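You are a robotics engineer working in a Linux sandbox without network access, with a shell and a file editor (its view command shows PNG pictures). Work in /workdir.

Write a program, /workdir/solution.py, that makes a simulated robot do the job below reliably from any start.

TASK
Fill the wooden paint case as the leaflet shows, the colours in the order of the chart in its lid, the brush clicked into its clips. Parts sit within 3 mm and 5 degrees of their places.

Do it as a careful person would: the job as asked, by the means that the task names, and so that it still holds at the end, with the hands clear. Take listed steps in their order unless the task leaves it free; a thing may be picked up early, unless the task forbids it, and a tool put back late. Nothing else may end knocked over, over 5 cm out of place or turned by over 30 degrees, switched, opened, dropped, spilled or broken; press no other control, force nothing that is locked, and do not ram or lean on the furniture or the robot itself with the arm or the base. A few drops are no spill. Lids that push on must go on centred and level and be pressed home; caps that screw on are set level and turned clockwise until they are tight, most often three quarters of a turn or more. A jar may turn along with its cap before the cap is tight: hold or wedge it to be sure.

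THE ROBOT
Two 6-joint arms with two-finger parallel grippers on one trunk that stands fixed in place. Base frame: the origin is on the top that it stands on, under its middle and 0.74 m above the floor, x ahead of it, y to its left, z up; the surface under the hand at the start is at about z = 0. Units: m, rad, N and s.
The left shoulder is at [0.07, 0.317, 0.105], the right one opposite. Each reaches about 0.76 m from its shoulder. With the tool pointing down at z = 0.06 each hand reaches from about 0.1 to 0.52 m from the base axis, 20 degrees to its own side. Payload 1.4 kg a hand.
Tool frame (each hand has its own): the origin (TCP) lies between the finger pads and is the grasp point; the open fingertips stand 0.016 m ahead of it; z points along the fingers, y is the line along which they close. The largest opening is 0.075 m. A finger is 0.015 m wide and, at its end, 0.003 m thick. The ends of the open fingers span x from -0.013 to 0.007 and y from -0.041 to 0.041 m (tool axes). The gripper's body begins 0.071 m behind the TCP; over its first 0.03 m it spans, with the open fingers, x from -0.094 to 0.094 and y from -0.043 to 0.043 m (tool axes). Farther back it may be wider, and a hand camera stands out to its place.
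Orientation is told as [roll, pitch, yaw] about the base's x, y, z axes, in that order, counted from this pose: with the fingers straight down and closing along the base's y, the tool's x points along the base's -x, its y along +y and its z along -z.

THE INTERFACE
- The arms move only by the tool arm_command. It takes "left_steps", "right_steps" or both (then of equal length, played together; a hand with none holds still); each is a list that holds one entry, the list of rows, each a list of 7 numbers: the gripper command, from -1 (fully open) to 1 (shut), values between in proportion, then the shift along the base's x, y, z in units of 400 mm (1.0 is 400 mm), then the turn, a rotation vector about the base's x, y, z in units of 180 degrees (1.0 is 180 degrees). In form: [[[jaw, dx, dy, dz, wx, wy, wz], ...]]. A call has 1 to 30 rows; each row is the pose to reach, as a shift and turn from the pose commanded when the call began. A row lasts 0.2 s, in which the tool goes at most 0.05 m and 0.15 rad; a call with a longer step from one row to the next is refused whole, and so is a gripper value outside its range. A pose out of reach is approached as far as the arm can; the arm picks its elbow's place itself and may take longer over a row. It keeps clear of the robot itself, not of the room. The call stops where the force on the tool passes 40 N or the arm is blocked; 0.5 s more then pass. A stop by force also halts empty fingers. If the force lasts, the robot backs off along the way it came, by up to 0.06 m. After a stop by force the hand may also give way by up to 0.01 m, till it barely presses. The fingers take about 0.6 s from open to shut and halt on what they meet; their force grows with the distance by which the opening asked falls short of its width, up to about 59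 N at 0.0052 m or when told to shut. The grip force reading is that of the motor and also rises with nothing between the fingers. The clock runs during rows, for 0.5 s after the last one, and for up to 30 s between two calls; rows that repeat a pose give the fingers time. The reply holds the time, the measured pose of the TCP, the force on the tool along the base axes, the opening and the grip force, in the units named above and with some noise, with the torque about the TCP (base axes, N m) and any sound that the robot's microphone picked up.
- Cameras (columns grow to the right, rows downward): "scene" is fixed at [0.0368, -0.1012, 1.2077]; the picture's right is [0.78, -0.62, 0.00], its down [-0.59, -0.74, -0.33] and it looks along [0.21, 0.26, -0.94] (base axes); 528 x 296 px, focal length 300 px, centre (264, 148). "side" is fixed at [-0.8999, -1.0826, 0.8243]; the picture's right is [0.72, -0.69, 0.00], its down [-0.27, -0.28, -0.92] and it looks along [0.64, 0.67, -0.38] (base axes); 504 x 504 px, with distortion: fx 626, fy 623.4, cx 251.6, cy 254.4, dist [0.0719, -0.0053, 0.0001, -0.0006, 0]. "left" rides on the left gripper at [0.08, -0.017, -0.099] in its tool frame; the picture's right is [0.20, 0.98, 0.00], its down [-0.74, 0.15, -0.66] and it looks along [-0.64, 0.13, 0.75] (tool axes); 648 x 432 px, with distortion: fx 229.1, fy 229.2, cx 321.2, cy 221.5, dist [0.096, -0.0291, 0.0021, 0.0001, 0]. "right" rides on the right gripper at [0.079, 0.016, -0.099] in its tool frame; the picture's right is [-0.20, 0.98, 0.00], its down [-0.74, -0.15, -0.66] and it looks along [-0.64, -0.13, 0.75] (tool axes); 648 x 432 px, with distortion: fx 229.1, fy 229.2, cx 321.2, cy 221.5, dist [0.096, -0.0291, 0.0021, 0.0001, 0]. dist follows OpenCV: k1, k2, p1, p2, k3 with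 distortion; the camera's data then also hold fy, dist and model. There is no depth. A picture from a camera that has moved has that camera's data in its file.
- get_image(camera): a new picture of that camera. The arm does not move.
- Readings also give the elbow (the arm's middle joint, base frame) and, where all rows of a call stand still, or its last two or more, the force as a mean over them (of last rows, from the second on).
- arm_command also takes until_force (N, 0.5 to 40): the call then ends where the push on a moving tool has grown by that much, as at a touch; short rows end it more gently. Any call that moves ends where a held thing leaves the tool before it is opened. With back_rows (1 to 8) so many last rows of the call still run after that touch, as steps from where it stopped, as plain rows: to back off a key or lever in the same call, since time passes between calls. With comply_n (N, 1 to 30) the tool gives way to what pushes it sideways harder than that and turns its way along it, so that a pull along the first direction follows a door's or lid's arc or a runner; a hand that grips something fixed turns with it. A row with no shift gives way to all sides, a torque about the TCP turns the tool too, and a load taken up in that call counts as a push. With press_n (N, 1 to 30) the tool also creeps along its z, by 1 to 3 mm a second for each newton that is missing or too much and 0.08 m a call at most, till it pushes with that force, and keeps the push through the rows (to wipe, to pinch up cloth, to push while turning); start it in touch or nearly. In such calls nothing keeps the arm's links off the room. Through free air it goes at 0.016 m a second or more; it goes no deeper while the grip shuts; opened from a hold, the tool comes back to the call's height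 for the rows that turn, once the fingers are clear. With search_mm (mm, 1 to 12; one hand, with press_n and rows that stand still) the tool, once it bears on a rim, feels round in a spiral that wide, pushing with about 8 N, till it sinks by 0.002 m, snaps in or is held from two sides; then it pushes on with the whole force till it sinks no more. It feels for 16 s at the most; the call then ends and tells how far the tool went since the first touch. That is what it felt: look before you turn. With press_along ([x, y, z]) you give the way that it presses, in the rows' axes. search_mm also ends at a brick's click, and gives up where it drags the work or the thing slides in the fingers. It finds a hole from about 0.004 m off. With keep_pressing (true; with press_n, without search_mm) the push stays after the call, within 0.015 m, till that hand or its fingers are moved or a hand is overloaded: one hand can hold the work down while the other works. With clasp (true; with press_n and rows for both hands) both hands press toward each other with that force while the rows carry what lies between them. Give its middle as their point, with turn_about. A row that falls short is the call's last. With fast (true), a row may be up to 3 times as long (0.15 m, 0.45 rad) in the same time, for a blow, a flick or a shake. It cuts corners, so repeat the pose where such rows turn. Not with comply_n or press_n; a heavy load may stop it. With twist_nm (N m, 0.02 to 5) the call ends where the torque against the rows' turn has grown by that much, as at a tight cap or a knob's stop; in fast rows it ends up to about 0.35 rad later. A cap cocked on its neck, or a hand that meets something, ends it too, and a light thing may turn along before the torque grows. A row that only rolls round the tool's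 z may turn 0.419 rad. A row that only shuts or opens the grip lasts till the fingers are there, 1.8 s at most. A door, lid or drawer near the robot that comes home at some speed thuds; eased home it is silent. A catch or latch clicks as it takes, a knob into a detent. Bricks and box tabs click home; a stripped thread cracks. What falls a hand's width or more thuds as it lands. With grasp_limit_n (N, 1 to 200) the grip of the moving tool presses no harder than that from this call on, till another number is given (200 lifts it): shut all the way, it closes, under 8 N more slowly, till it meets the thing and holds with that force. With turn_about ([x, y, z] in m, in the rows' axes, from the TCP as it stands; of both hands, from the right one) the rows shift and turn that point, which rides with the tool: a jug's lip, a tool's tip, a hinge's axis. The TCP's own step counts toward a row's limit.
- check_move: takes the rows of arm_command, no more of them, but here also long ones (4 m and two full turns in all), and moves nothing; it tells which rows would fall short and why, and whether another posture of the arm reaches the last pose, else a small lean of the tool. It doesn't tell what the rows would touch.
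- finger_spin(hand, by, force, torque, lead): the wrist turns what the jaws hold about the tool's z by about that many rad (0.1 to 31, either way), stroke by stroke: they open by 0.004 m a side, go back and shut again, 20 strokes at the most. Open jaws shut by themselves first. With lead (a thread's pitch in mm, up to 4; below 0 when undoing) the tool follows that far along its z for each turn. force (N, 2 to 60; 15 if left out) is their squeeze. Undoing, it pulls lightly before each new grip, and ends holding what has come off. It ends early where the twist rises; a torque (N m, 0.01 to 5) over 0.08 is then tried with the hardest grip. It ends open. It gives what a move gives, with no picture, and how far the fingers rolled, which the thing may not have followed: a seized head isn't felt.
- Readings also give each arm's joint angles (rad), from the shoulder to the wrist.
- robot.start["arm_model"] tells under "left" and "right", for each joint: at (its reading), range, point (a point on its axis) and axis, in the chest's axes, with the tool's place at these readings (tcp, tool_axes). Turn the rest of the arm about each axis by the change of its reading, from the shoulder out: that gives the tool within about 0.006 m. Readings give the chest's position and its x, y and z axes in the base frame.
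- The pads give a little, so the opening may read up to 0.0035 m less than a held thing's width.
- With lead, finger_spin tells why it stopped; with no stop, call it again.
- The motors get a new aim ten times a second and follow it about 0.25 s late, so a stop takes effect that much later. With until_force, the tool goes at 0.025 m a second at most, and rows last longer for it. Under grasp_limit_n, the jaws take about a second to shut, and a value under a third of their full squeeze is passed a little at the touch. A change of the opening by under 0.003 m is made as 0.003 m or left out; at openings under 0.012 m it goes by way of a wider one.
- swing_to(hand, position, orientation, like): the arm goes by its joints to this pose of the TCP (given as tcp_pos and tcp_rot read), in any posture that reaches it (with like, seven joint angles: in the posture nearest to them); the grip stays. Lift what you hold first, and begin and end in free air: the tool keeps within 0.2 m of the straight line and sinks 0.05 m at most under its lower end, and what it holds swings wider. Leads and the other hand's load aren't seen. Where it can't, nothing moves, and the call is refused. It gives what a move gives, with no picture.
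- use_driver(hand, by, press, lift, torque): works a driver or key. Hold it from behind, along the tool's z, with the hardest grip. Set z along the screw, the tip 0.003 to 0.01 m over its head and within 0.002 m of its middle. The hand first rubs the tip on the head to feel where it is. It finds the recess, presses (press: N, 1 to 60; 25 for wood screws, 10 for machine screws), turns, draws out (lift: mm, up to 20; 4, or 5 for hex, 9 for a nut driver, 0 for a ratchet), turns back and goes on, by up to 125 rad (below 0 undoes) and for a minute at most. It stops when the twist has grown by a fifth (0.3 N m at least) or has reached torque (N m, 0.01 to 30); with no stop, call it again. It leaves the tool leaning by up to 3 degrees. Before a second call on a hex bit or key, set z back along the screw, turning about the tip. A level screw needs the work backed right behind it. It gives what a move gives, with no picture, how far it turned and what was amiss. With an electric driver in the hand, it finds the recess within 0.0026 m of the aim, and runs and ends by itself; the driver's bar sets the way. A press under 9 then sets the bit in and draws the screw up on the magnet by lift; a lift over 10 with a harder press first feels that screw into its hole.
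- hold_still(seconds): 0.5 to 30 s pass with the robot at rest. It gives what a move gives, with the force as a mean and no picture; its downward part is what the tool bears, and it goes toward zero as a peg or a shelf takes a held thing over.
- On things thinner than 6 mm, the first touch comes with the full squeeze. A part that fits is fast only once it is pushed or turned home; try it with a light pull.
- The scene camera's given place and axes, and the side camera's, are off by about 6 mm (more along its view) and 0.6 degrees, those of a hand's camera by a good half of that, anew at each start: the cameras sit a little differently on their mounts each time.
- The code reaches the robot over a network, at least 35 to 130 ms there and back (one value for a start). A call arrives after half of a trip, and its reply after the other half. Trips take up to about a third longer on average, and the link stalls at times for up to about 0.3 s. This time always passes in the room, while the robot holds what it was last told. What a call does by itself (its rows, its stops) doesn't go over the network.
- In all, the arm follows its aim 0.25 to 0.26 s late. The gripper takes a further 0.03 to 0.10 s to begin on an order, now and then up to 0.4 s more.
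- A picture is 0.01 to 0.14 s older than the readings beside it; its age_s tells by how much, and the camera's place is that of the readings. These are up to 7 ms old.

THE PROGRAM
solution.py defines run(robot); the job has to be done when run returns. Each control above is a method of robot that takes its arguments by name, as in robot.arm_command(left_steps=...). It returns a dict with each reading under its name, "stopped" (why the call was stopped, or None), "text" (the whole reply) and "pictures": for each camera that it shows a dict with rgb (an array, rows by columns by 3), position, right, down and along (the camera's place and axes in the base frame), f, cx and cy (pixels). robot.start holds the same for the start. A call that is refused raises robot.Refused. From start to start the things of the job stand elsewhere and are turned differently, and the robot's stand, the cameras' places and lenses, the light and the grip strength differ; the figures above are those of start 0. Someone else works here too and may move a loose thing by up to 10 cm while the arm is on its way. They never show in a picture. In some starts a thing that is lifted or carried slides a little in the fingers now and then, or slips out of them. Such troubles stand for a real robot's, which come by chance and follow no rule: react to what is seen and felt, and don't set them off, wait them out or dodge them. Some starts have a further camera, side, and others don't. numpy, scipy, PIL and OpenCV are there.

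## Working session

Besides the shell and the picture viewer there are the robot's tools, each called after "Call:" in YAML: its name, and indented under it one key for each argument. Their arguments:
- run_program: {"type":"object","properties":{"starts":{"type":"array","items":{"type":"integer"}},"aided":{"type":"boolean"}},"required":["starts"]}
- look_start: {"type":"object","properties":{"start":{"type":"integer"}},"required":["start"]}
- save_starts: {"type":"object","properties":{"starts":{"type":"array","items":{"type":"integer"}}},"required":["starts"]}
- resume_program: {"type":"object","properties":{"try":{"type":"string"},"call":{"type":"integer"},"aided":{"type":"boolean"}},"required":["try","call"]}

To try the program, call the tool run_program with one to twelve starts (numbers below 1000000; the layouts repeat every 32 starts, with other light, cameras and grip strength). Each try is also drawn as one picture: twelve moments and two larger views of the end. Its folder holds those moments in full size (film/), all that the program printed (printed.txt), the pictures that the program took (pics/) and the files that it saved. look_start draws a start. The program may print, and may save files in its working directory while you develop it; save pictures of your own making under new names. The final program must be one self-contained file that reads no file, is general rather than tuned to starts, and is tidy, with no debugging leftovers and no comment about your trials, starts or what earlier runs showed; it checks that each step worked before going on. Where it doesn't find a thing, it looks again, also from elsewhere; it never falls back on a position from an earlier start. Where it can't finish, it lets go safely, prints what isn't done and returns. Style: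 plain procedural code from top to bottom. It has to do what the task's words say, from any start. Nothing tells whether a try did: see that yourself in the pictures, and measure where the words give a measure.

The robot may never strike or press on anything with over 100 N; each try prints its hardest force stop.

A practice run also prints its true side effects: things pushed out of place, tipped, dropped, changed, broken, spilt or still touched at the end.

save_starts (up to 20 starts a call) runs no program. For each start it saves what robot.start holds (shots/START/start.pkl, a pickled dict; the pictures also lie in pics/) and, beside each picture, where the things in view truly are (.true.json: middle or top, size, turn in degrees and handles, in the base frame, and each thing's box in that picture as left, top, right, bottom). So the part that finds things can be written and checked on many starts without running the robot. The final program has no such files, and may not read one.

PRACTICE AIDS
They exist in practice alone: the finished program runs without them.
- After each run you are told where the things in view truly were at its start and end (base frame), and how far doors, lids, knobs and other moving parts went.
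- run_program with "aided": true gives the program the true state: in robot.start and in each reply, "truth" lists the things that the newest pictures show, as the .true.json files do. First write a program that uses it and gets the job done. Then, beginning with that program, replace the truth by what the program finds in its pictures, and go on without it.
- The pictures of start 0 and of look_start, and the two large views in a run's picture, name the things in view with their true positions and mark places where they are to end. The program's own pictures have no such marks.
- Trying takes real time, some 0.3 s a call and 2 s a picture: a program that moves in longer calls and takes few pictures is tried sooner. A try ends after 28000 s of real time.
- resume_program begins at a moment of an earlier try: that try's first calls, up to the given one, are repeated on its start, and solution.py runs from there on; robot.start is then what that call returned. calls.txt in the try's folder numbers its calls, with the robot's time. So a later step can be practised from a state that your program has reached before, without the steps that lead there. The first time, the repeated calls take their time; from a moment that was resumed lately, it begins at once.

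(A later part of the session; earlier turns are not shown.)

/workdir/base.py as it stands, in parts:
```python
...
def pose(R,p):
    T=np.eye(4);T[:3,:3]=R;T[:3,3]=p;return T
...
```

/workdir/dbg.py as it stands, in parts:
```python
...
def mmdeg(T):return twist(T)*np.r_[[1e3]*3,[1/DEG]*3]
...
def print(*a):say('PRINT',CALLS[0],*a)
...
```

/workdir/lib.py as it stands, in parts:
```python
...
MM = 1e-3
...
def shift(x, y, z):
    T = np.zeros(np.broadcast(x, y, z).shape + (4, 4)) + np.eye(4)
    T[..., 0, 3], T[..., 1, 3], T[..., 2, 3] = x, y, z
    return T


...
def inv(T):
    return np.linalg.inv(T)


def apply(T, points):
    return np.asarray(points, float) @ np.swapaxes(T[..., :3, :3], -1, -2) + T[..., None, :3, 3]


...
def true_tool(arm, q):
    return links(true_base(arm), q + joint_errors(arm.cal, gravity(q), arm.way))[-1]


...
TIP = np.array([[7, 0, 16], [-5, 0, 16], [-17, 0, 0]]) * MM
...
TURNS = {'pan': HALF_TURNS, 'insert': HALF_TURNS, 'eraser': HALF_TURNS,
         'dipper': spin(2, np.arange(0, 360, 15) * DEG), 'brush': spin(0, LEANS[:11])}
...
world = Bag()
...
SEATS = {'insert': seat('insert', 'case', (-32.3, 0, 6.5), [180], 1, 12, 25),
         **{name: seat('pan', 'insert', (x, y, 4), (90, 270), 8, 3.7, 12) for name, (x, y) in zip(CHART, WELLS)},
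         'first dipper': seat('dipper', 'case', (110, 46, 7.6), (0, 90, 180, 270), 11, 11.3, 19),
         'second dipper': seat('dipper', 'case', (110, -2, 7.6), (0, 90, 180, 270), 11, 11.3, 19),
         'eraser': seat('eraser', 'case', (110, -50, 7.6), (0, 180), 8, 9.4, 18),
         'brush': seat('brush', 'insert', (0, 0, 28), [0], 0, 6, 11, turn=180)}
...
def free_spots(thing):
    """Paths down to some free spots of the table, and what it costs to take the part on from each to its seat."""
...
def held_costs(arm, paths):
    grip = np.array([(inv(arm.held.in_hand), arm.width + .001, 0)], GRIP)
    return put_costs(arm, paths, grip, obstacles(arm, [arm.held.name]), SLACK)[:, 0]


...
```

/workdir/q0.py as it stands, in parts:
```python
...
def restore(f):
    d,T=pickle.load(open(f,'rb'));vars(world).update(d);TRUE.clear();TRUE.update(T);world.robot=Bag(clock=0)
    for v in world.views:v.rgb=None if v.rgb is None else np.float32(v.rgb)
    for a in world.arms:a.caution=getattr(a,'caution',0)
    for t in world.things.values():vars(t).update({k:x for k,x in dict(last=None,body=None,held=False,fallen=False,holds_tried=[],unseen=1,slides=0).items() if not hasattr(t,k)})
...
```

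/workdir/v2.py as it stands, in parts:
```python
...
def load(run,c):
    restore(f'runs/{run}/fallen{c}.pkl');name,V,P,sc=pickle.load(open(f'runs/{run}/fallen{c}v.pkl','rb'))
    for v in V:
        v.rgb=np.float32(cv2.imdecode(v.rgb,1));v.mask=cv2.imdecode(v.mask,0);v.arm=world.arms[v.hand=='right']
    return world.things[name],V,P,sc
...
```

Call:
run_program:
  starts: [256,257,258,259,260,261,262,263,265,280,281,282]
  aided: true

```text
start 256: the program ran to its end; ended at 1417 s after 700 calls; force stops 0; side effects: none; picture: runs/024_start256/film.png
truly, at the start (base frame, m): wooden paint case middle [0.296, 0.166, 0.013], turned -89.0 degrees; white pan insert middle [0.547, -0.148, 0.016], turned 124.0 degrees; yellow paint pan middle [0.432, 0.56, 0.008], turned -72.0 degrees; orange paint pan middle [0.489, 0.111, 0.008], turned 98.0 degrees; red paint pan middle [0.372, -0.198, 0.008], turned -81.0 degrees; pink paint pan middle [0.15, 0.353, 0.008], turned 165.0 degrees; purple paint pan middle [0.322, -0.031, 0.008], turned 8.0 degrees; blue paint pan middle [0.301, 0.666, 0.008], turned 27.0 degrees; teal paint pan middle [0.096, 0.49, 0.008], turned 62.0 degrees; green paint pan middle [0.359, -0.131, 0.008], turned -131.0 degrees; gold paint pan middle [0.207, 0.429, 0.008], turned 95.0 degrees; beige paint pan middle [0.275, 0.539, 0.008], turned -37.0 degrees; brown paint pan middle [0.142, 0.057, 0.008], turned -37.0 degrees; grey paint pan middle [0.108, 0.147, 0.008], turned 81.0 degrees; black paint pan middle [0.42, 0.205, 0.008], turned 103.0 degrees; white paint pan middle [0.271, -0.133, 0.008], turned 155.0 degrees
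truly, at the end (base frame, m): wooden paint case middle [0.262, 0.165, 0.013], turned -87.0 degrees; white pan insert middle [0.261, 0.197, 0.023], turned 93.0 degrees; yellow paint pan middle [0.293, 0.289, 0.018], turned 93.0 degrees; orange paint pan middle [0.295, 0.26, 0.018], turned 93.0 degrees; red paint pan middle [0.297, 0.23, 0.018], turned -87.0 degrees; pink paint pan middle [0.298, 0.2, 0.018], turned 93.0 degrees; purple paint pan middle [0.3, 0.169, 0.018], turned 93.0 degrees; blue paint pan middle [0.301, 0.139, 0.018], turned -87.0 degrees; teal paint pan middle [0.303, 0.109, 0.018], turned -87.0 degrees; green paint pan middle [0.217, 0.286, 0.018], turned 93.0 degrees; gold paint pan middle [0.219, 0.255, 0.018], turned -87.0 degrees; beige paint pan middle [0.221, 0.225, 0.018], turned 93.0 degrees; brown paint pan middle [0.222, 0.195, 0.018], turned -87.0 degrees; grey paint pan middle [0.224, 0.165, 0.018], turned 93.0 degrees; black paint pan middle [0.226, 0.136, 0.018], turned -87.0 degrees; white paint pan middle [0.228, 0.106, 0.018], turned -86.0 degrees

start 257: the program ran to its end; ended at 1098 s after 576 calls; force stops 0; side effects: none; picture: runs/024_start257/film.png
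truly, at the start (base frame, m): wooden paint case middle [0.412, 0.201, 0.013], turned -27.0 degrees; white pan insert middle [0.472, -0.126, 0.016], turned 71.0 degrees; yellow paint pan middle [0.436, 0.62, 0.008], turned 52.0 degrees; orange paint pan middle [0.127, 0.014, 0.008], turned -30.0 degrees; red paint pan middle [0.121, -0.117, 0.008], turned -124.0 degrees; pink paint pan middle [0.122, 0.403, 0.008], turned 94.0 degrees; purple paint pan middle [0.106, 0.149, 0.008], turned -89.0 degrees; blue paint pan middle [0.205, 0.368, 0.008], turned -111.0 degrees; teal paint pan middle [0.187, 0.546, 0.008], turned 24.0 degrees; green paint pan middle [0.195, 0.054, 0.008], turned 132.0 degrees; gold paint pan middle [0.379, 0.423, 0.008], turned 74.0 degrees; beige paint pan middle [0.145, 0.314, 0.008], turned -118.0 degrees; brown paint pan middle [0.199, 0.216, 0.008], turned -179.0 degrees; grey paint pan middle [0.217, 0.669, 0.008], turned -113.0 degrees; black paint pan middle [0.275, 0.624, 0.008], turned -94.0 degrees; white paint pan middle [0.172, 0.136, 0.008], turned -53.0 degrees
truly, at the end (base frame, m): wooden paint case middle [0.412, 0.201, 0.013], turned -27.0 degrees; white pan insert middle [0.383, 0.215, 0.023], turned 153.0 degrees; yellow paint pan middle [0.32, 0.29, 0.018], turned -27.0 degrees; orange paint pan middle [0.347, 0.276, 0.018], turned -26.0 degrees; red paint pan middle [0.373, 0.263, 0.018], turned -27.0 degrees; pink paint pan middle [0.4, 0.249, 0.018], turned -27.0 degrees; purple paint pan middle [0.427, 0.236, 0.018], turned -27.0 degrees; blue paint pan middle [0.454, 0.222, 0.018], turned 153.0 degrees; teal paint pan middle [0.481, 0.209, 0.018], turned 153.0 degrees; green paint pan middle [0.285, 0.222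, 0.018], turned 153.0 degrees; gold paint pan middle [0.312, 0.208, 0.018], turned 153.0 degrees; beige paint pan middle [0.339, 0.195, 0.018], turned 153.0 degrees; brown paint pan middle [0.366, 0.181, 0.018], turned 153.0 degrees; grey paint pan middle [0.393, 0.168, 0.018], turned 153.0 degrees; black paint pan middle [0.42, 0.154, 0.018], turned 153.0 degrees; white paint pan middle [0.446, 0.141, 0.018], turned -26.0 degrees

start 258: the program ran to its end; ended at 1251 s after 673 calls; force stops 0; side effects: pc brush is still touched; picture: runs/024_start258/film.png
truly, at the start (base frame, m): wooden paint case middle [0.255, -0.033, 0.013], turned 159.0 degrees; white pan insert middle [0.671, -0.177, 0.016], turned -85.0 degrees; yellow paint pan middle [0.14, 0.127, 0.008], turned -4.0 degrees; orange paint pan middle [0.156, -0.275, 0.008], turned 108.0 degrees; red paint pan middle [0.382, -0.217, 0.008], turned -5.0 degrees; pink paint pan middle [0.226, 0.332, 0.008], turned -108.0 degrees; purple paint pan middle [0.33, -0.314, 0.008], turned 97.0 degrees; blue paint pan middle [0.365, 0.204, 0.008], turned -155.0 degrees; teal paint pan middle [0.263, 0.541, 0.008], turned 33.0 degrees; green paint pan middle [0.229, -0.259, 0.008], turned 79.0 degrees; gold paint pan middle [0.202, 0.423, 0.008], turned 156.0 degrees; beige paint pan middle [0.193, 0.145, 0.008], turned 135.0 degrees; brown paint pan middle [0.428, -0.335, 0.008], turned -126.0 degrees; grey paint pan middle [0.49, 0.481, 0.008], turned -154.0 degrees; black paint pan middle [0.271, 0.187, 0.008], turned -177.0 degrees; white paint pan middle [0.463, -0.407, 0.008], turned 142.0 degrees
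truly, at the end (base frame, m): wooden paint case middle [0.256, -0.033, 0.013], turned 159.0 degrees; white pan insert middle [0.286, -0.045, 0.023], turned -21.0 degrees; yellow paint pan middle [0.356, -0.113, 0.018], turned -22.0 degrees; orange paint pan middle [0.328, -0.102, 0.018], turned 159.0 degrees; red paint pan middle [0.301, -0.091, 0.018], turned -21.0 degrees; pink paint pan middle [0.272, -0.08, 0.018], turned 159.0 degrees; purple paint pan middle [0.244, -0.069, 0.018], turned -21.0 degrees; blue paint pan middle [0.216, -0.058, 0.018], turned 159.0 degrees; teal paint pan middle [0.188, -0.047, 0.018], turned -21.0 degrees; green paint pan middle [0.384, -0.042, 0.018], turned 159.0 degrees; gold paint pan middle [0.356, -0.031, 0.018], turned -21.0 degrees; beige paint pan middle [0.328, -0.02, 0.018], turned 159.0 degrees; brown paint pan middle [0.3, -0.009, 0.018], turned 159.0 degrees; grey paint pan middle [0.272, 0.002, 0.018], turned 159.0 degrees; black paint pan middle [0.244, 0.012, 0.018], turned 159.0 degrees; white paint pan middle [0.216, 0.024, 0.018], turned 159.0 degrees

start 259: the program ran to its end; ended at 1566 s after 775 calls; force stops 0; side effects: none; picture: runs/024_start259/film.png
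truly, at the start (base frame, m): wooden paint case middle [0.338, 0.022, 0.013], turned -95.0 degrees; white pan insert middle [0.602, -0.072, 0.016], turned 39.0 degrees; yellow paint pan middle [0.295, 0.511, 0.008], turned 68.0 degrees; orange paint pan middle [0.128, -0.15, 0.008], turned 93.0 degrees; red paint pan middle [0.445, -0.166, 0.008], turned -180.0 degrees; pink paint pan middle [0.285, 0.363, 0.008], turned 80.0 degrees; purple paint pan middle [0.406, -0.33, 0.008], turned -178.0 degrees; blue paint pan middle [0.271, 0.45, 0.008], turned -136.0 degrees; teal paint pan middle [0.479, 0.125, 0.008], turned -131.0 degrees; green paint pan middle [0.171, -0.081, 0.008], turned 97.0 degrees; gold paint pan middle [0.354, 0.502, 0.008], turned 179.0 degrees; beige paint pan middle [0.43, 0.448, 0.008], turned -146.0 degrees; brown paint pan middle [0.123, -0.209, 0.008], turned -83.0 degrees; grey paint pan middle [0.143, 0.097, 0.008], turned -128.0 degrees; black paint pan middle [0.23, 0.218, 0.008], turned -30.0 degrees; white paint pan middle [0.226, -0.347, 0.008], turned -120.0 degrees
truly, at the end (base frame, m): wooden paint case middle [0.305, 0.027, 0.013], turned -92.0 degrees; white pan insert middle [0.306, 0.06, 0.023], turned 88.0 degrees; yellow paint pan middle [0.347, 0.149, 0.018], turned 88.0 degrees; orange paint pan middle [0.346, 0.119, 0.018], turned -92.0 degrees; red paint pan middle [0.345, 0.089, 0.018], turned 88.0 degrees; pink paint pan middle [0.344, 0.059, 0.018], turned -92.0 degrees; purple paint pan middle [0.342, 0.029, 0.018], turned -92.0 degrees; blue paint pan middle [0.341, -0.001, 0.018], turned 88.0 degrees; teal paint pan middle [0.34, -0.032, 0.018], turned 87.0 degrees; green paint pan middle [0.272,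 0.152, 0.018], turned 87.0 degrees; gold paint pan middle [0.27, 0.122, 0.018], turned 87.0 degrees; beige paint pan middle [0.269, 0.092, 0.018], turned 88.0 degrees; brown paint pan middle [0.268, 0.061, 0.018], turned 87.0 degrees; grey paint pan middle [0.267, 0.032, 0.018], turned -93.0 degrees; black paint pan middle [0.265, 0.002, 0.018], turned -92.0 degrees; white paint pan middle [0.264, -0.028, 0.018], turned -93.0 degrees

start 260: the program ran to its end; ended at 1290 s after 684 calls; force stops 0; side effects: none; picture: runs/024_start260/film.png
truly, at the start (base frame, m): wooden paint case middle [0.404, -0.006, 0.013], turned -171.0 degrees; white pan insert middle [0.575, -0.363, 0.016], turned -89.0 degrees; yellow paint pan middle [0.406, 0.155, 0.008], turned -95.0 degrees; orange paint pan middle [0.259, -0.447, 0.008], turned 81.0 degrees; red paint pan middle [0.272, -0.539, 0.008], turned -4.0 degrees; pink paint pan middle [0.079, 0.167, 0.008], turned -120.0 degrees; purple paint pan middle [0.285, -0.241, 0.008], turned -63.0 degrees; blue paint pan middle [0.49, 0.376, 0.008], turned -179.0 degrees; teal paint pan middle [0.325, 0.302, 0.008], turned -26.0 degrees; green paint pan middle [0.206, -0.34, 0.008], turned 107.0 degrees; gold paint pan middle [0.37, 0.375, 0.008], turned -146.0 degrees; beige paint pan middle [0.207, 0.085, 0.008], turned 146.0 degrees; brown paint pan middle [0.338, -0.179, 0.008], turned -78.0 degrees; grey paint pan middle [0.269, 0.355, 0.008], turned -134.0 degrees; black paint pan middle [0.377, 0.228, 0.008], turned -159.0 degrees; white paint pan middle [0.428, -0.491, 0.008], turned -13.0 degrees
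truly, at the end (base frame, m): wooden paint case middle [0.404, -0.006, 0.013], turned -171.0 degrees; white pan insert middle [0.436, -0.002, 0.023], turned 9.0 degrees; yellow paint pan middle [0.531, -0.025, 0.018], turned -171.0 degrees; orange paint pan middle [0.501, -0.03, 0.018], turned -171.0 degrees; red paint pan middle [0.471, -0.034, 0.018], turned 9.0 degrees; pink paint pan middle [0.442, -0.039, 0.018], turned 9.0 degrees; purple paint pan middle [0.412, -0.044, 0.018], turned 9.0 degrees; blue paint pan middle [0.383, -0.049, 0.018], turned -171.0 degrees; teal paint pan middle [0.353, -0.053, 0.018], turned 9.0 degrees; green paint pan middle [0.519, 0.05, 0.018], turned 9.0 degrees; gold paint pan middle [0.489, 0.045, 0.018], turned -171.0 degrees; beige paint pan middle [0.46, 0.04, 0.018], turned -171.0 degrees; brown paint pan middle [0.43, 0.036, 0.018], turned -171.0 degrees; grey paint pan middle [0.4, 0.031, 0.018], turned 9.0 degrees; black paint pan middle [0.37, 0.027, 0.018], turned -171.0 degrees; white paint pan middle [0.341, 0.022, 0.018], turned 9.0 degrees

start 261: the program ran to its end; ended at 1324 s after 679 calls; force stops 0; side effects: none; picture: runs/024_start261/film.png
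truly, at the start (base frame, m): wooden paint case middle [0.332, -0.082, 0.013], turned -80.0 degrees; white pan insert middle [0.548, -0.404, 0.016], turned 130.0 degrees; yellow paint pan middle [0.41, 0.113, 0.008], turned -62.0 degrees; orange paint pan middle [0.273, -0.379, 0.008], turned -88.0 degrees; red paint pan middle [0.327, -0.406, 0.008], turned -107.0 degrees; pink paint pan middle [0.161, -0.037, 0.008], turned 165.0 degrees; purple paint pan middle [0.119, -0.155, 0.008], turned 72.0 degrees; blue paint pan middle [0.395, 0.199, 0.008], turned 150.0 degrees; green paint pan middle [0.184, -0.498, 0.008], turned -146.0 degrees; gold paint pan middle [0.258, 0.209, 0.008], turned 147.0 degrees; beige paint pan middle [0.089, 0.011, 0.008], turned -77.0 degrees; brown paint pan middle [0.122, -0.218, 0.008], turned 165.0 degrees; grey paint pan middle [0.504, 0.042, 0.008], turned -61.0 degrees; black paint pan middle [0.316, 0.285, 0.008], turned 103.0 degrees; white paint pan middle [0.529, -0.201, 0.008], turned 175.0 degrees; water dipper middle [0.093, 0.119, 0.017], turned -95.0 degrees
truly, at the end (base frame, m): wooden paint case middle [0.332, -0.082, 0.013], turned -80.0 degrees; white pan insert middle [0.326, -0.05, 0.023], turned 100.0 degrees; yellow paint pan middle [0.349, 0.045, 0.018], turned -80.0 degrees; orange paint pan middle [0.354, 0.015, 0.018], turned 99.0 degrees; red paint pan middle [0.359, -0.014, 0.018], turned 100.0 degrees; pink paint pan middle [0.364, -0.044, 0.018], turned -80.0 degrees; purple paint pan middle [0.369, -0.073, 0.018], turned 99.0 degrees; blue paint pan middle [0.374, -0.103, 0.018], turned 100.0 degrees; teal paint pan middle [0.379, -0.133, 0.018], turned -80.0 degrees; green paint pan middle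 [0.273, 0.032, 0.018], turned -80.0 degrees; gold paint pan middle [0.279, 0.003, 0.018], turned 100.0 degrees; beige paint pan middle [0.284, -0.027, 0.018], turned 100.0 degrees; brown paint pan middle [0.289, -0.057, 0.018], turned -80.0 degrees; grey paint pan middle [0.294, -0.086, 0.018], turned -80.0 degrees; black paint pan middle [0.299, -0.116, 0.018], turned 100.0 degrees; white paint pan middle [0.304, -0.145, 0.018], turned 100.0 degrees

start 262: the program ran to its end; ended at 1498 s after 733 calls; force stops 0; side effects: none; picture: runs/024_start262/film.png
truly, at the start (base frame, m): wooden paint case middle [0.316, -0.119, 0.013], turned -95.0 degrees; white pan insert middle [0.619, -0.439, 0.016], turned 111.0 degrees; yellow paint pan middle [0.162, 0.181, 0.008], turned 62.0 degrees; orange paint pan middle [0.304, -0.455, 0.008], turned -22.0 degrees; red paint pan middle [0.111, -0.463, 0.008], turned 113.0 degrees; pink paint pan middle [0.571, -0.09, 0.008], turned -120.0 degrees; purple paint pan middle [0.318, -0.551, 0.008], turned 47.0 degrees; blue paint pan middle [0.453, 0.039, 0.008], turned -92.0 degrees; teal paint pan middle [0.292, 0.086, 0.008], turned -22.0 degrees; green paint pan middle [0.241, -0.5, 0.008], turned 102.0 degrees; gold paint pan middle [0.229, 0.109, 0.008], turned -168.0 degrees; beige paint pan middle [0.299, 0.226, 0.008], turned -14.0 degrees; brown paint pan middle [0.261, -0.326, 0.008], turned -122.0 degrees; grey paint pan middle [0.306, 0.147, 0.008], turned -90.0 degrees; black paint pan middle [0.39, 0.261, 0.008], turned 8.0 degrees; white paint pan middle [0.154, -0.231, 0.008], turned 131.0 degrees
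truly, at the end (base frame, m): wooden paint case middle [0.316, -0.119, 0.013], turned -95.0 degrees; white pan insert middle [0.319, -0.087, 0.023], turned 85.0 degrees; yellow paint pan middle [0.364, -0.001, 0.018], turned -94.0 degrees; orange paint pan middle [0.362, -0.03, 0.018], turned 85.0 degrees; red paint pan middle [0.359, -0.061, 0.018], turned -95.0 degrees; pink paint pan middle [0.357, -0.09, 0.018], turned -95.0 degrees; purple paint pan middle [0.355, -0.12, 0.018], turned -95.0 degrees; blue paint pan middle [0.352, -0.15, 0.018], turned 85.0 degrees; teal paint pan middle [0.349, -0.18, 0.018], turned 85.0 degrees; green paint pan middle [0.289, 0.006, 0.018], turned -95.0 degrees; gold paint pan middle [0.286, -0.024, 0.018], turned 85.0 degrees; beige paint pan middle [0.284, -0.054, 0.018], turned -95.0 degrees; brown paint pan middle [0.281, -0.083, 0.018], turned 85.0 degrees; grey paint pan middle [0.279, -0.114, 0.018], turned -95.0 degrees; black paint pan middle [0.276, -0.144, 0.018], turned -95.0 degrees; white paint pan middle [0.273, -0.173, 0.018], turned 86.0 degrees

start 263: the program ran to its end; ended at 1251 s after 630 calls; force stops 0; side effects: none; picture: runs/024_start263/film.png
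truly, at the start (base frame, m): wooden paint case middle [0.318, 0.152, 0.013], turned -90.0 degrees; white pan insert middle [0.601, -0.099, 0.016], turned 142.0 degrees; yellow paint pan middle [0.239, 0.514, 0.008], turned 127.0 degrees; orange paint pan middle [0.181, -0.039, 0.008], turned 2.0 degrees; red paint pan middle [0.432, -0.03, 0.008], turned -179.0 degrees; pink paint pan middle [0.273, 0.36, 0.008], turned 47.0 degrees; purple paint pan middle [0.295, -0.051, 0.008], turned 115.0 degrees; blue paint pan middle [0.521, 0.168, 0.008], turned 108.0 degrees; teal paint pan middle [0.58, 0.217, 0.008], turned -40.0 degrees; green paint pan middle [0.371, -0.316, 0.008], turned 120.0 degrees; gold paint pan middle [0.164, 0.4, 0.008], turned -6.0 degrees; beige paint pan middle [0.401, 0.43, 0.008], turned 96.0 degrees; brown paint pan middle [0.198, -0.211, 0.008], turned 125.0 degrees; grey paint pan middle [0.404, 0.618, 0.008], turned -173.0 degrees; black paint pan middle [0.455, 0.223, 0.008], turned 75.0 degrees; white paint pan middle [0.165, 0.146, 0.008], turned -2.0 degrees
truly, at the end (base frame, m): wooden paint case middle [0.286, 0.152, 0.013], turned -87.0 degrees; white pan insert middle [0.284, 0.184, 0.023], turned -87.0 degrees; yellow paint pan middle [0.317, 0.276, 0.018], turned -87.0 degrees; orange paint pan middle [0.319, 0.247, 0.018], turned 93.0 degrees; red paint pan middle [0.32, 0.216, 0.018], turned 93.0 degrees; pink paint pan middle [0.322, 0.186, 0.018], turned -87.0 degrees; purple paint pan middle [0.323, 0.156, 0.018], turned 93.0 degrees; blue paint pan middle [0.325, 0.126, 0.018], turned 93.0 degrees; teal paint pan middle [0.327, 0.096, 0.018], turned -87.0 degrees; green paint pan middle [0.241, 0.273, 0.018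], turned -87.0 degrees; gold paint pan middle [0.243, 0.242, 0.018], turned -87.0 degrees; beige paint pan middle [0.244, 0.212, 0.018], turned -87.0 degrees; brown paint pan middle [0.246, 0.182, 0.018], turned 93.0 degrees; grey paint pan middle [0.247, 0.152, 0.018], turned 93.0 degrees; black paint pan middle [0.25, 0.122, 0.018], turned -87.0 degrees; white paint pan middle [0.251, 0.093, 0.018], turned -87.0 degrees

start 265: the program ran to its end; ended at 1318 s after 620 calls; force stops 0; side effects: none; picture: runs/024_start265/film.png
truly, at the start (base frame, m): wooden paint case middle [0.338, -0.011, 0.013], turned -108.0 degrees; white pan insert middle [0.506, -0.334, 0.016], turned 16.0 degrees; yellow paint pan middle [0.128, 0.216, 0.008], turned -12.0 degrees; orange paint pan middle [0.593, -0.141, 0.008], turned -94.0 degrees; red paint pan middle [0.256, -0.233, 0.008], turned -131.0 degrees; pink paint pan middle [0.384, 0.189, 0.008], turned 14.0 degrees; purple paint pan middle [0.349, -0.513, 0.008], turned 169.0 degrees; blue paint pan middle [0.136, 0.04, 0.008], turned 142.0 degrees; teal paint pan middle [0.286, 0.331, 0.008], turned -90.0 degrees; green paint pan middle [0.178, -0.288, 0.008], turned 1.0 degrees; gold paint pan middle [0.228, 0.288, 0.008], turned -6.0 degrees; beige paint pan middle [0.509, 0.029, 0.008], turned -9.0 degrees; brown paint pan middle [0.285, -0.319, 0.008], turned 174.0 degrees; grey paint pan middle [0.345, 0.272, 0.008], turned -62.0 degrees; black paint pan middle [0.368, 0.34, 0.008], turned -165.0 degrees; white paint pan middle [0.188, -0.222, 0.008], turned 76.0 degrees
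truly, at the end (base frame, m): wooden paint case middle [0.306, -0.002, 0.013], turned -105.0 degrees; white pan insert middle [0.315, 0.029, 0.023], turned -105.0 degrees; yellow paint pan middle [0.375, 0.106, 0.018], turned 75.0 degrees; orange paint pan middle [0.367, 0.077, 0.018], turned -105.0 degrees; red paint pan middle [0.359, 0.048, 0.018], turned -105.0 degrees; pink paint pan middle [0.351, 0.019, 0.018], turned -105.0 degrees; purple paint pan middle [0.343, -0.01, 0.018], turned -105.0 degrees; blue paint pan middle [0.335, -0.039, 0.018], turned -105.0 degrees; teal paint pan middle [0.327, -0.068, 0.018], turned -105.0 degrees; green paint pan middle [0.302, 0.126, 0.018], turned 75.0 degrees; gold paint pan middle [0.294, 0.098, 0.018], turned 75.0 degrees; beige paint pan middle [0.286, 0.068, 0.018], turned -105.0 degrees; brown paint pan middle [0.279, 0.04, 0.018], turned -105.0 degrees; grey paint pan middle [0.27, 0.011, 0.018], turned -105.0 degrees; black paint pan middle [0.263, -0.018, 0.018], turned 74.0 degrees; white paint pan middle [0.255, -0.047, 0.018], turned 75.0 degrees

start 280: the program ran to its end; ended at 1588 s after 754 calls; force stops 0; side effects: pc brush is still touched; picture: runs/024_start280/film.png
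truly, at the start (base frame, m): wooden paint case middle [0.433, 0.256, 0.013], turned -63.0 degrees; white pan insert middle [0.259, -0.175, 0.016], turned -71.0 degrees; yellow paint pan middle [0.361, 0.576, 0.008], turned -51.0 degrees; orange paint pan middle [0.22, 0.238, 0.008], turned -151.0 degrees; red paint pan middle [0.188, 0.359, 0.008], turned 85.0 degrees; pink paint pan middle [0.63, 0.163, 0.008], turned -163.0 degrees; purple paint pan middle [0.129, 0.077, 0.008], turned 130.0 degrees; blue paint pan middle [0.537, 0.484, 0.008], turned 13.0 degrees; teal paint pan middle [0.635, 0.478, 0.008], turned -48.0 degrees; green paint pan middle [0.438, -0.017, 0.008], turned 121.0 degrees; gold paint pan middle [0.606, 0.352, 0.008], turned -155.0 degrees; beige paint pan middle [0.437, 0.629, 0.008], turned -49.0 degrees; brown paint pan middle [0.267, 0.031, 0.008], turned -140.0 degrees; grey paint pan middle [0.52, 0.423, 0.008], turned -123.0 degrees; black paint pan middle [0.759, 0.471, 0.008], turned -108.0 degrees; white paint pan middle [0.335, 0.062, 0.008], turned 89.0 degrees
truly, at the end (base frame, m): wooden paint case middle [0.407, 0.285, 0.013], turned -61.0 degrees; white pan insert middle [0.391, 0.312, 0.023], turned -61.0 degrees; yellow paint pan middle [0.381, 0.409, 0.018], turned -61.0 degrees; orange paint pan middle [0.395, 0.383, 0.018], turned -61.0 degrees; red paint pan middle [0.41, 0.357, 0.018], turned -61.0 degrees; pink paint pan middle [0.425, 0.331, 0.018], turned 119.0 degrees; purple paint pan middle [0.439, 0.304, 0.018], turned 119.0 degrees; blue paint pan middle [0.454, 0.278, 0.018], turned -61.0 degrees; teal paint pan middle [0.469, 0.252, 0.018], turned -61.0 degrees; green paint pan middle [0.315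, 0.371, 0.018], turned 119.0 degrees; gold paint pan middle [0.329, 0.345, 0.018], turned -61.0 degrees; beige paint pan middle [0.344, 0.319, 0.018], turned -61.0 degrees; brown paint pan middle [0.359, 0.293, 0.018], turned 120.0 degrees; grey paint pan middle [0.373, 0.267, 0.018], turned -60.0 degrees; black paint pan middle [0.388, 0.241, 0.018], turned 119.0 degrees; white paint pan middle [0.403, 0.214, 0.018], turned 119.0 degrees

start 281: the program ran to its end; ended at 1566 s after 760 calls; force stops 0; side effects: none; picture: runs/024_start281/film.png
truly, at the start (base frame, m): wooden paint case middle [0.273, 0.058, 0.013], turned -88.0 degrees; white pan insert middle [0.414, -0.346, 0.016], turned 85.0 degrees; yellow paint pan middle [0.076, 0.443, 0.008], turned 145.0 degrees; orange paint pan middle [0.322, -0.196, 0.008], turned -19.0 degrees; red paint pan middle [0.543, 0.085, 0.008], turned -147.0 degrees; pink paint pan middle [0.249, -0.169, 0.008], turned 90.0 degrees; purple paint pan middle [0.29, -0.425, 0.008], turned -162.0 degrees; blue paint pan middle [0.346, 0.273, 0.008], turned 148.0 degrees; teal paint pan middle [0.432, 0.073, 0.008], turned 83.0 degrees; green paint pan middle [0.26, -0.35, 0.008], turned 123.0 degrees; gold paint pan middle [0.221, 0.413, 0.008], turned -132.0 degrees; beige paint pan middle [0.123, 0.002, 0.008], turned -161.0 degrees; brown paint pan middle [0.401, -0.118, 0.008], turned -25.0 degrees; grey paint pan middle [0.137, 0.225, 0.008], turned -35.0 degrees; black paint pan middle [0.309, 0.478, 0.008], turned 175.0 degrees; white paint pan middle [0.559, -0.231, 0.008], turned 30.0 degrees
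truly, at the end (base frame, m): wooden paint case middle [0.273, 0.058, 0.013], turned -88.0 degrees; white pan insert middle [0.272, 0.091, 0.023], turned 92.0 degrees; yellow paint pan middle [0.307, 0.182, 0.018], turned 92.0 degrees; orange paint pan middle [0.308, 0.152, 0.018], turned 92.0 degrees; red paint pan middle [0.309, 0.122, 0.018], turned -88.0 degrees; pink paint pan middle [0.31, 0.092, 0.018], turned 92.0 degrees; purple paint pan middle [0.311, 0.062, 0.018], turned -88.0 degrees; blue paint pan middle [0.312, 0.032, 0.018], turned 92.0 degrees; teal paint pan middle [0.313, 0.002, 0.018], turned -89.0 degrees; green paint pan middle [0.231, 0.179, 0.018], turned -88.0 degrees; gold paint pan middle [0.232, 0.15, 0.018], turned 92.0 degrees; beige paint pan middle [0.233, 0.12, 0.018], turned 91.0 degrees; brown paint pan middle [0.234, 0.089, 0.018], turned 92.0 degrees; grey paint pan middle [0.235, 0.059, 0.018], turned -88.0 degrees; black paint pan middle [0.236, 0.03, 0.018], turned 92.0 degrees; white paint pan middle [0.237, 0.0, 0.018], turned 91.0 degrees

start 282: the program ran to its end; ended at 1443 s after 687 calls; force stops 0; side effects: none; picture: runs/024_start282/film.png
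truly, at the start (base frame, m): wooden paint case middle [0.49, 0.249, 0.013], turned -155.0 degrees; white pan insert middle [0.478, -0.093, 0.016], turned -117.0 degrees; yellow paint pan middle [0.139, 0.656, 0.008], turned 33.0 degrees; orange paint pan middle [0.212, 0.169, 0.008], turned -40.0 degrees; red paint pan middle [0.122, 0.005, 0.008], turned -125.0 degrees; pink paint pan middle [0.441, 0.446, 0.008], turned -84.0 degrees; purple paint pan middle [0.067, 0.089, 0.008], turned -80.0 degrees; blue paint pan middle [0.245, 0.778, 0.008], turned -80.0 degrees; teal paint pan middle [0.272, 0.291, 0.008], turned -18.0 degrees; green paint pan middle [0.259, -0.114, 0.008], turned 162.0 degrees; gold paint pan middle [0.054, 0.439, 0.008], turned 106.0 degrees; beige paint pan middle [0.089, 0.521, 0.008], turned -140.0 degrees; brown paint pan middle [0.121, -0.153, 0.008], turned 113.0 degrees; grey paint pan middle [0.256, 0.532, 0.008], turned -54.0 degrees; black paint pan middle [0.188, 0.416, 0.008], turned -180.0 degrees; white paint pan middle [0.196, 0.086, 0.008], turned 22.0 degrees
truly, at the end (base frame, m): wooden paint case middle [0.49, 0.249, 0.013], turned -155.0 degrees; white pan insert middle [0.519, 0.263, 0.023], turned -155.0 degrees; yellow paint pan middle [0.617, 0.267, 0.018], turned 25.0 degrees; orange paint pan middle [0.589, 0.254, 0.018], turned -155.0 degrees; red paint pan middle [0.562, 0.242, 0.018], turned 25.0 degrees; pink paint pan middle [0.535, 0.229, 0.018], turned -155.0 degrees; purple paint pan middle [0.508, 0.216, 0.018], turned 25.0 degrees; blue paint pan middle [0.481, 0.203, 0.018], turned -155.0 degrees; teal paint pan middle [0.454, 0.191, 0.018], turned 25.0 degrees; green paint pan middle [0.584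, 0.336, 0.018], turned 25.0 degrees; gold paint pan middle [0.557, 0.323, 0.018], turned 26.0 degrees; beige paint pan middle [0.53, 0.31, 0.018], turned -155.0 degrees; brown paint pan middle [0.502, 0.298, 0.018], turned -155.0 degrees; grey paint pan middle [0.476, 0.285, 0.018], turned -155.0 degrees; black paint pan middle [0.449, 0.272, 0.018], turned -155.0 degrees; white paint pan middle [0.421, 0.26, 0.018], turned 25.0 degrees
```

```bash
cd /workdir; for s in 256 257 258 259 260 261 262 263 265 280 281 282; do echo "== $s: $(grep -E 'PRINT|CRASH|CAP' runs/024_start$s/log.txt | cut -c7-90 | tr '\n' ';')"; done; for s in 258 280; do echo; sed -n '/^brush call/,$p' runs/024_start$s/log.txt | grep -v " seat " | grep -v "loc insert.*\] $" | cut -c1-200 | head -50; done
```

```text
== 256: 700 The case is filled.;
== 257: 454 the left arm stopped in row 4 (left hand): the held thing left the tool; the com;576 The case is filled.;
== 258: 207 the pink has been moved;673 there is nowhere to set the brush down;673 there is nowhere to set the brush down;673 there is nowhere to set the brush down;673 there is nowhere to set the brush down;673 there is nowhere to set the brush down;673 there is nowhere to set the brush down;673 there is nowhere to set the brush down;673 there is nowhere to set the brush down;673 there is nowhere to set the brush down;673 there is nowhere to set the brush down;673 there is nowhere to set the brush down;673 there is nowhere to set the brush down;673 there is nowhere to set the brush down;673 there is nowhere to set the brush down;673 there is nowhere to set the brush down;673 there is nowhere to set the brush down;673 there is nowhere to set the brush down;673 there is nowhere to set the brush down;673 there is nowhere to set the brush down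;673 there is nowhere to set the brush down;673 there is nowhere to set the brush down;673 there is nowhere to set the brush down;673 there is nowhere to set the brush down;673 there is nowhere to set the brush down;673 there is nowhere to set the brush down;673 not done: brush;
== 259: 86 the insert is not where it was;228 the left arm stopped in row 7 (left hand): the held thing left the tool; the com;775 The case is filled.;
== 260: 64 the right arm stopped in row 8 (right hand): the held thing left the tool; the co;184 the left arm fell short;188 the left arm fell short;199 the right arm fell short;684 The case is filled.;
== 261: 182 the purple is not where it was;679 The case is filled.;
== 262: 485 the right arm stopped in row 4 (right hand): the held thing left the tool; the c;689 the white cannot be gripped;697 the white cannot be gripped;712 the white cannot be gripped;733 not done: white;
== 263: 56 the insert is not where it was;482 the white cannot be gripped;486 no free way for the right arm;630 The case is filled.;
== 265: 620 The case is filled.;
== 280: 209 the left arm stopped in row 5 (left hand): the held thing left the tool; the com;753 there is nowhere to set the brush down;754 there is nowhere to set the brush down;754 there is nowhere to set the brush down;754 there is nowhere to set the brush down;754 there is nowhere to set the brush down;754 there is nowhere to set the brush down;754 there is nowhere to set the brush down;754 there is nowhere to set the brush down;754 there is nowhere to set the brush down;754 there is nowhere to set the brush down;754 there is nowhere to set the brush down;754 there is nowhere to set the brush down;754 there is nowhere to set the brush down;754 there is nowhere to set the brush down;754 there is nowhere to set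 the brush down;754 there is nowhere to set the brush down;754 there is nowhere to set the brush down;754 there is nowhere to set the brush down;754 there is nowhere to set the brush down;754 there is nowhere to set the brush down;754 there is nowhere to set the brush down;754 there is nowhere to set the brush down;754 there is nowhere to set the brush down;754 there is nowhere to set the brush down;754 not done: brush;
== 281: 297 the teal is not between the fingers;618 the second dipper cannot be found;639 the second dipper cannot be found;760 The case is filled.;
== 282: 250 the blue cannot be found;276 the blue cannot be found;328 the teal is not where it was;476 no free way for the left arm;477 no free way for the left arm;687 The case is filled.;

brush call 576 ('left', 2.1, 'w', 8, 'lean', 0, '', '') 0.8s
   c580 loc brush (0.81, 0.53) [0.0 -1.1 -0.3 0.0 -0.1 -0.4] 
   c582 loc brush (0.83, 0.51) [0.7 0.1 -1.0 -0.0 -0.1 -0.3] 
   c586 load [0.89, 0.93]  [1.4 0.4 -0.4 -0.1 0.2 -0.6] w6.6 F [-2.2 -1.0 -1.2]
   c588 load [0.96, 0.96]  [1.7 0.3 -0.2 -0.1 0.5 -0.5] w6.6 F [0.4 -0.9 0.5]
   c588 loc insert (0.99, 0.71) [1.2 -0.5 -0.1 0.2 0.2 -0.2] rel [-0.6 -0.3 36.5 -0.1 0.5 0.5]
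   c591 load [0.93, 0.93]  [2.0 0.3 -0.3 -0.1 0.8 -0.6] w6.6 F [0.7 -1.0 0.0]
   c591 loc insert (0.99, 0.67) [-0.4 -0.3 0.2 0.1 -0.0 0.0] rel [-1.2 -0.8 10.0 -0.1 0.4 -0.2]
   c594 load [0.89, 0.89]  [1.4 0.2 -0.1 -0.1 -0.2 -0.6] w6.6 F [0.5 0.2 0.4]
   c594 loc insert (0.98, 0.66) [-0.3 -0.4 0.3 -0.1 0.0 0.0] rel [0.3 -0.4 10.1 0.1 -0.9 -0.0]
   c612 CLICK False
   c616 load [0.96, 0.96] SLID [5.3 0.6 -3.6 -0.6 5.1 -1.0] w6.6 F [-1.0 0.0 -0.3]
   c616 loc insert (0.98, 0.71) [0.7 -0.5 -0.1 0.3 0.1 -0.2] rel [-5.4 0.8 39.1 0.6 5.3 0.5]
   c619 load [1.0, 0.93]  [1.0 -0.1 -0.2 0.0 1.2 -0.1] w6.6 F [-0.3 0.8 -0.7]
   c619 loc insert (0.97, 0.66) [0.2 -0.0 0.1 -0.0 -0.0 -0.0] rel [-1.8 -0.4 11.2 -0.1 1.2 0.0]
   c625 load [0.96, 0.96]  [1.2 -0.0 -0.3 0.0 1.1 -0.1] w6.6 F [-1.4 0.8 -1.7]
   c625 loc insert (0.96, 0.66) [-0.3 -0.1 0.1 0.0 -0.0 0.0] rel [-1.8 -1.3 11.6 -0.1 0.0 -0.3]
   c628 load [1.0, 1.0]  [0.8 -0.1 -0.0 0.0 0.6 -0.0] w6.6 F [0.4 0.5 -0.3]
   c628 loc insert (0.97, 0.66) [0.1 -0.1 -0.0 0.0 0.0 0.1] rel [0.4 0.1 10.9 0.1 -0.5 0.0]
   c646 CLICK False
   c650 load [1.0, 1.0]  [0.9 0.1 -1.6 -0.0 2.7 0.1] w6.6 F [0.2 0.6 -0.1]
   c650 loc insert (0.97, 0.71) [0.2 -0.5 -0.1 0.2 0.1 -0.3] rel [-0.8 2.6 38.8 -0.0 2.0 0.1]
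   c653 load [1.0, 1.0]  [0.7 0.1 -1.6 -0.0 2.5 0.2] w6.6 F [0.0 0.3 -0.2]
   c653 loc insert (0.96, 0.66) [-0.2 0.4 0.4 0.0 0.0 -0.0] rel [-0.0 -0.4 10.9 -0.1 -0.2 -0.1]
   c671 CLICK False
   NO WAY IN
PRINT 673 there is nowhere to set the brush down
   NO WAY IN
PRINT 673 there is nowhere to set the brush down
   NO WAY IN
PRINT 673 there is nowhere to set the brush down
   NO WAY IN
PRINT 673 there is nowhere to set the brush down
   NO WAY IN
PRINT 673 there is nowhere to set the brush down
   NO WAY IN
PRINT 673 there is nowhere to set the brush down
   NO WAY IN
PRINT 673 there is nowhere to set the brush down
   NO WAY IN
PRINT 673 there is nowhere to set the brush down
   NO WAY IN
PRINT 673 there is nowhere to set the brush down
   NO WAY IN
PRINT 673 there is nowhere to set the brush down
   NO WAY IN
PRINT 673 there is nowhere to set the brush down
   NO WAY IN
PRINT 673 there is nowhere to set the brush down
   NO WAY IN

brush call 723 None 2.8s
   better case pose True 11.8s
SLIDE 723 [10.0 -20.7 0.0 0.0 -0.0 0.0] []
   slid [-2.3 7.0 -0.3 -0.3 -0.1 3.5]
brush call 742 ('left', 18.1, 'w', 8, 'lean', -18, '', 'via spot') 5.5s
   c744 loc brush (0.92, 0.45) [-2.4 -2.2 0.7 -0.0 -0.1 -0.6] 
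   c747 loc brush (0.91, 0.52) [1.6 0.7 0.2 0.0 -0.3 -0.0] 
   c753 load [0.86, 0.81] SLID [0.8 -0.1 -5.5 -0.1 7.0 -0.5] w6.6 F [-0.1 -1.0 0.2]
PRINT 753 there is nowhere to set the brush down
   NO WAY IN
PRINT 754 there is nowhere to set the brush down
   NO WAY IN
PRINT 754 there is nowhere to set the brush down
   NO WAY IN
PRINT 754 there is nowhere to set the brush down
   NO WAY IN
PRINT 754 there is nowhere to set the brush down
   NO WAY IN
PRINT 754 there is nowhere to set the brush down
   NO WAY IN
PRINT 754 there is nowhere to set the brush down
   NO WAY IN
PRINT 754 there is nowhere to set the brush down
   NO WAY IN
PRINT 754 there is nowhere to set the brush down
   NO WAY IN
PRINT 754 there is nowhere to set the brush down
   NO WAY IN
PRINT 754 there is nowhere to set the brush down
   NO WAY IN
PRINT 754 there is nowhere to set the brush down
   NO WAY IN
PRINT 754 there is nowhere to set the brush down
   NO WAY IN
PRINT 754 there is nowhere to set the brush down
   NO WAY IN
PRINT 754 there is nowhere to set the brush down
   NO WAY IN
PRINT 754 there is nowhere to set the brush down
   NO WAY IN
PRINT 754 there is nowhere to set the brush down
   NO WAY IN
PRINT 754 there is nowhere to set the brush down
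   NO WAY IN
PRINT 754 there is nowhere to set the brush down
   NO WAY IN
PRINT 754 there is nowhere to set the brush down
   NO WAY IN
PRINT 754 there is nowhere to set the brush down
   NO WAY IN
```

View /workdir/runs/024_start258/film.png

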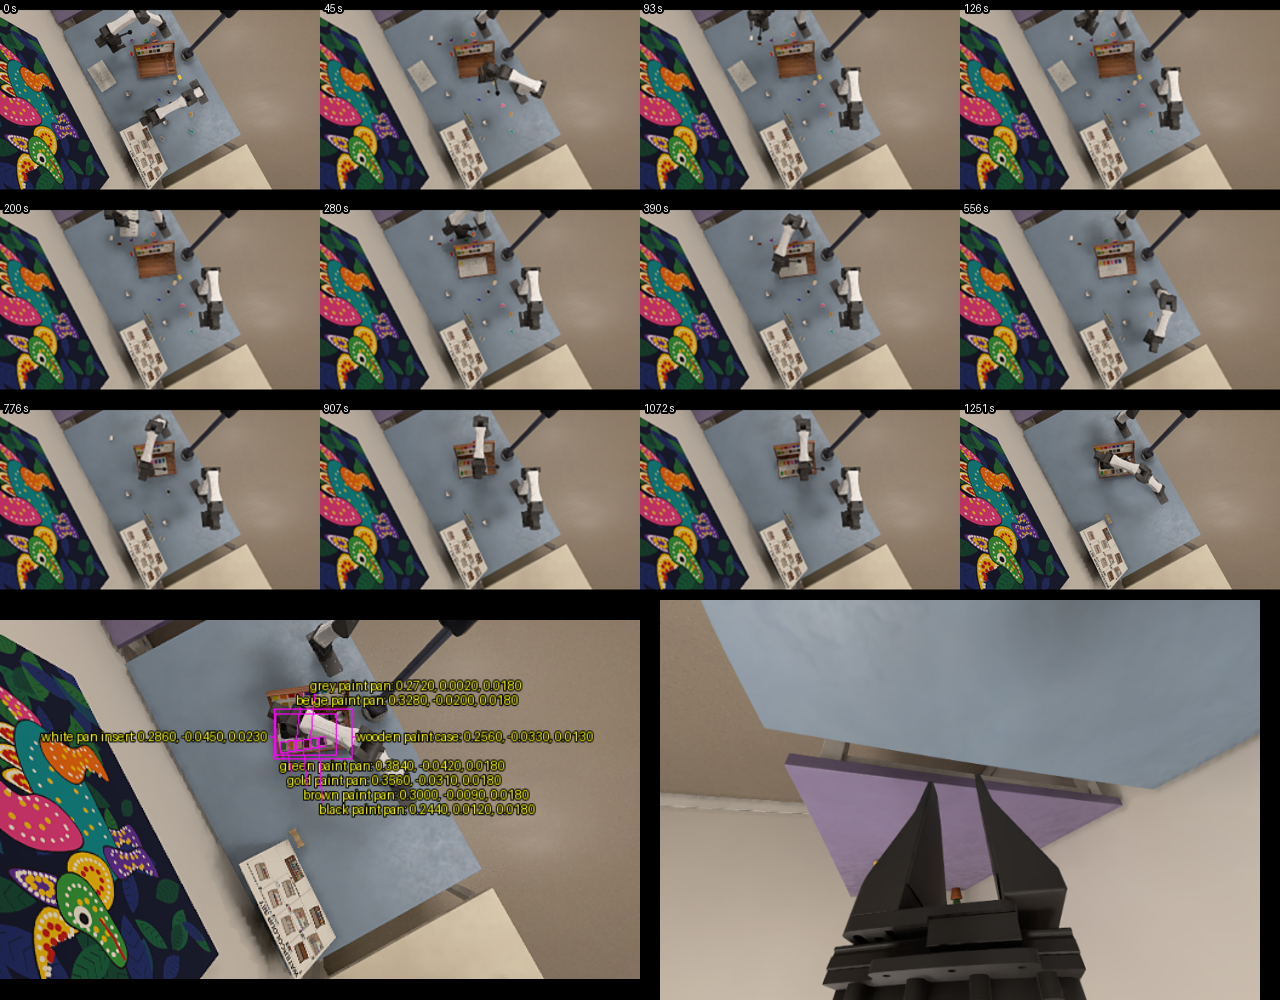

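```bash
cd /workdir; cat > z4.py <<'E'
from s5 import *
run='024_start258'
restore(f'runs/{run}/end.pkl')
th=world.things['brush'];arm=[a for a in world.arms if a.held][0];print(arm.name,mmdeg(th.in_hand),'grip',mmdeg(inv(th.in_hand)))
paths,onward=free_spots(th);print(paths.shape,np.sort(onward)[:5])
for up in (0,5,8,12):
    P=(paths[:,None]@TURNS['brush'][:,None]@shift(0,0,up*MM)).reshape(-1,4,4,4);c=held_costs(arm,P);print(up,np.isfinite(c).sum(),c.min())
print(apply(inv(th.in_hand),TIP)*1e3)
JL=pickle.load(open(f'runs/{run}/joints.pkl','rb'));home=world.things['insert'].pose@SEATS['brush'].home
for j in JL:
    if 592<=j[0]<=613 or 626<j[0]<636:
        T=true_tool(arm,j[3])@th.gripped;print(j[0],mmdeg(inv(home)@T),'F',j[4],'w%.1f'%(j[6]*1e3))
E
python3 z4.py; grep -h CLICK runs/02[0-4]_start*/log.txt | awk '{print $3}' | sort | uniq -c; grep -c "CLICK False" runs/02[0-4]_start*/log.txt | grep -v ":0"
```

```text
left [   6.7    0.8    4.    -1.2 -172.1    1. ] grip [  6.1  -0.9   4.9   1.2 172.1  -1. ]
(240, 4, 4, 4) [5.7 5.7 5.7 5.7 5.7]
0 0 inf
5 0 inf
8 263 3.620740140550238
12 624 0.49145307844483005
[[  1.3  -1.  -12. ]
 [ 13.2  -1.1 -10.3]
 [ 22.9  -1.1   7.2]]
592 [-6.2  0.4 13.1  0.5  4.7  0.4] F [ 0.3 -0.7  0.3] w6.6
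593 [-5.6  0.5 13.3  0.6  4.4  0.6] F [0.5 0.2 0.4] w6.6
595 [-5.2  1.3  2.4  0.2  5.2  0.7] F [ 1.8 -0.8  4.8] w6.6
596 [-5.   1.7  1.1  0.8  5.2  0.7] F [-0.7  1.1 10.2] w6.6
597 [-5.6  1.2  0.2  0.9  5.2  0.5] F [-0.5  1.1 16.2] w6.6
598 [-5.3  1.3 -1.1  1.3  5.3  0.5] F [-0.1  1.8 22.8] w6.6
599 [-6.5  2.8 -7.4  1.7  5.5  0.5] F [-0.1 -0.6 25.4] w6.6
600 [-5.9  1.2  1.3  0.7  5.2  0.6] F [ 0.4 -0.3 -0.3] w6.6
601 [-4.8  1.4 -2.5  0.5  5.7  0.7] F [-0.2 -0.9  0.7] w6.6
602 [-4.3  2.2 -3.9  1.   5.6  0.7] F [-0.5 -0.7  7.2] w6.6
603 [-4.3  2.  -5.2  1.5  5.5  0.6] F [-1.9 -0.8 13.5] w6.6
604 [-4.3  1.8 -6.1  1.6  5.4  0.5] F [-0.7 -1.3 21.1] w6.6
605 [-5.   2.6 -8.   2.   5.7  0.5] F [-1.4  0.1 25.9] w6.6
606 [-4.9  1.1  1.   0.9  5.4  0.6] F [ 0.   0.5 -0.6] w6.6
607 [-7.4  0.9 -2.8  0.7  5.3  0.5] F [-0.1 -0.3  0.9] w6.6
608 [-6.3  1.6 -4.1  1.1  5.5  0.6] F [ 0.5 -1.2  8.8] w6.6
609 [-7.4  0.7 -5.4  1.4  5.3  0.3] F [-1.2  0.9 13.9] w6.6
610 [-6.6  1.8 -6.2  1.6  5.5  0.5] F [ 0.2 -0.9 20.7] w6.6
611 [-7.2  2.7 -8.1  1.8  5.4  0.5] F [-0.1  0.1 26.8] w6.6
612 [-7.4  1.5  2.7  0.8  5.3  0.6] F [-0.3 -1.  -0.7] w6.6
613 [-7.1  0.9  4.   0.8  5.3  0.6] F [-0.3 -0.1  0.2] w6.6
627 [-0.1 -0.2 10.7  0.1 -1.   0.1] F [ 0.4  0.5 -0.3] w6.6
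629 [-1.5 -0.2 -0.8 -0.2 -0.2 -0.3] F [-0.4  0.1  1.9] w6.6
630 [-3.3  1.9 -5.9  0.5  0.6  0.5] F [-0.6  0.4  8.6] w6.6
631 [-3.7  2.1 -6.9  0.6  0.4  0.4] F [-0.4  0.3 15. ] w6.6
632 [-3.9  2.4 -8.   0.9  0.6  0.4] F [-1.6 -1.3 21.5] w6.6
633 [ -5.4   3.1 -10.1   1.3   0.8   0.4] F [-0.6 -0.4 26.9] w6.6
634 [-2.6  0.9 -2.8  0.1 -0.1  0.3] F [-0.7  0.1 -0.6] w6.6
635 [-1.9  1.4 -3.2  0.2  0.5  0.3] F [ 0.7 -0.7  1.2] w6.6
     14 False
     39 True
runs/021_start61/log.txt:9
runs/022_start66/log.txt:2
runs/024_start258/log.txt:3
```

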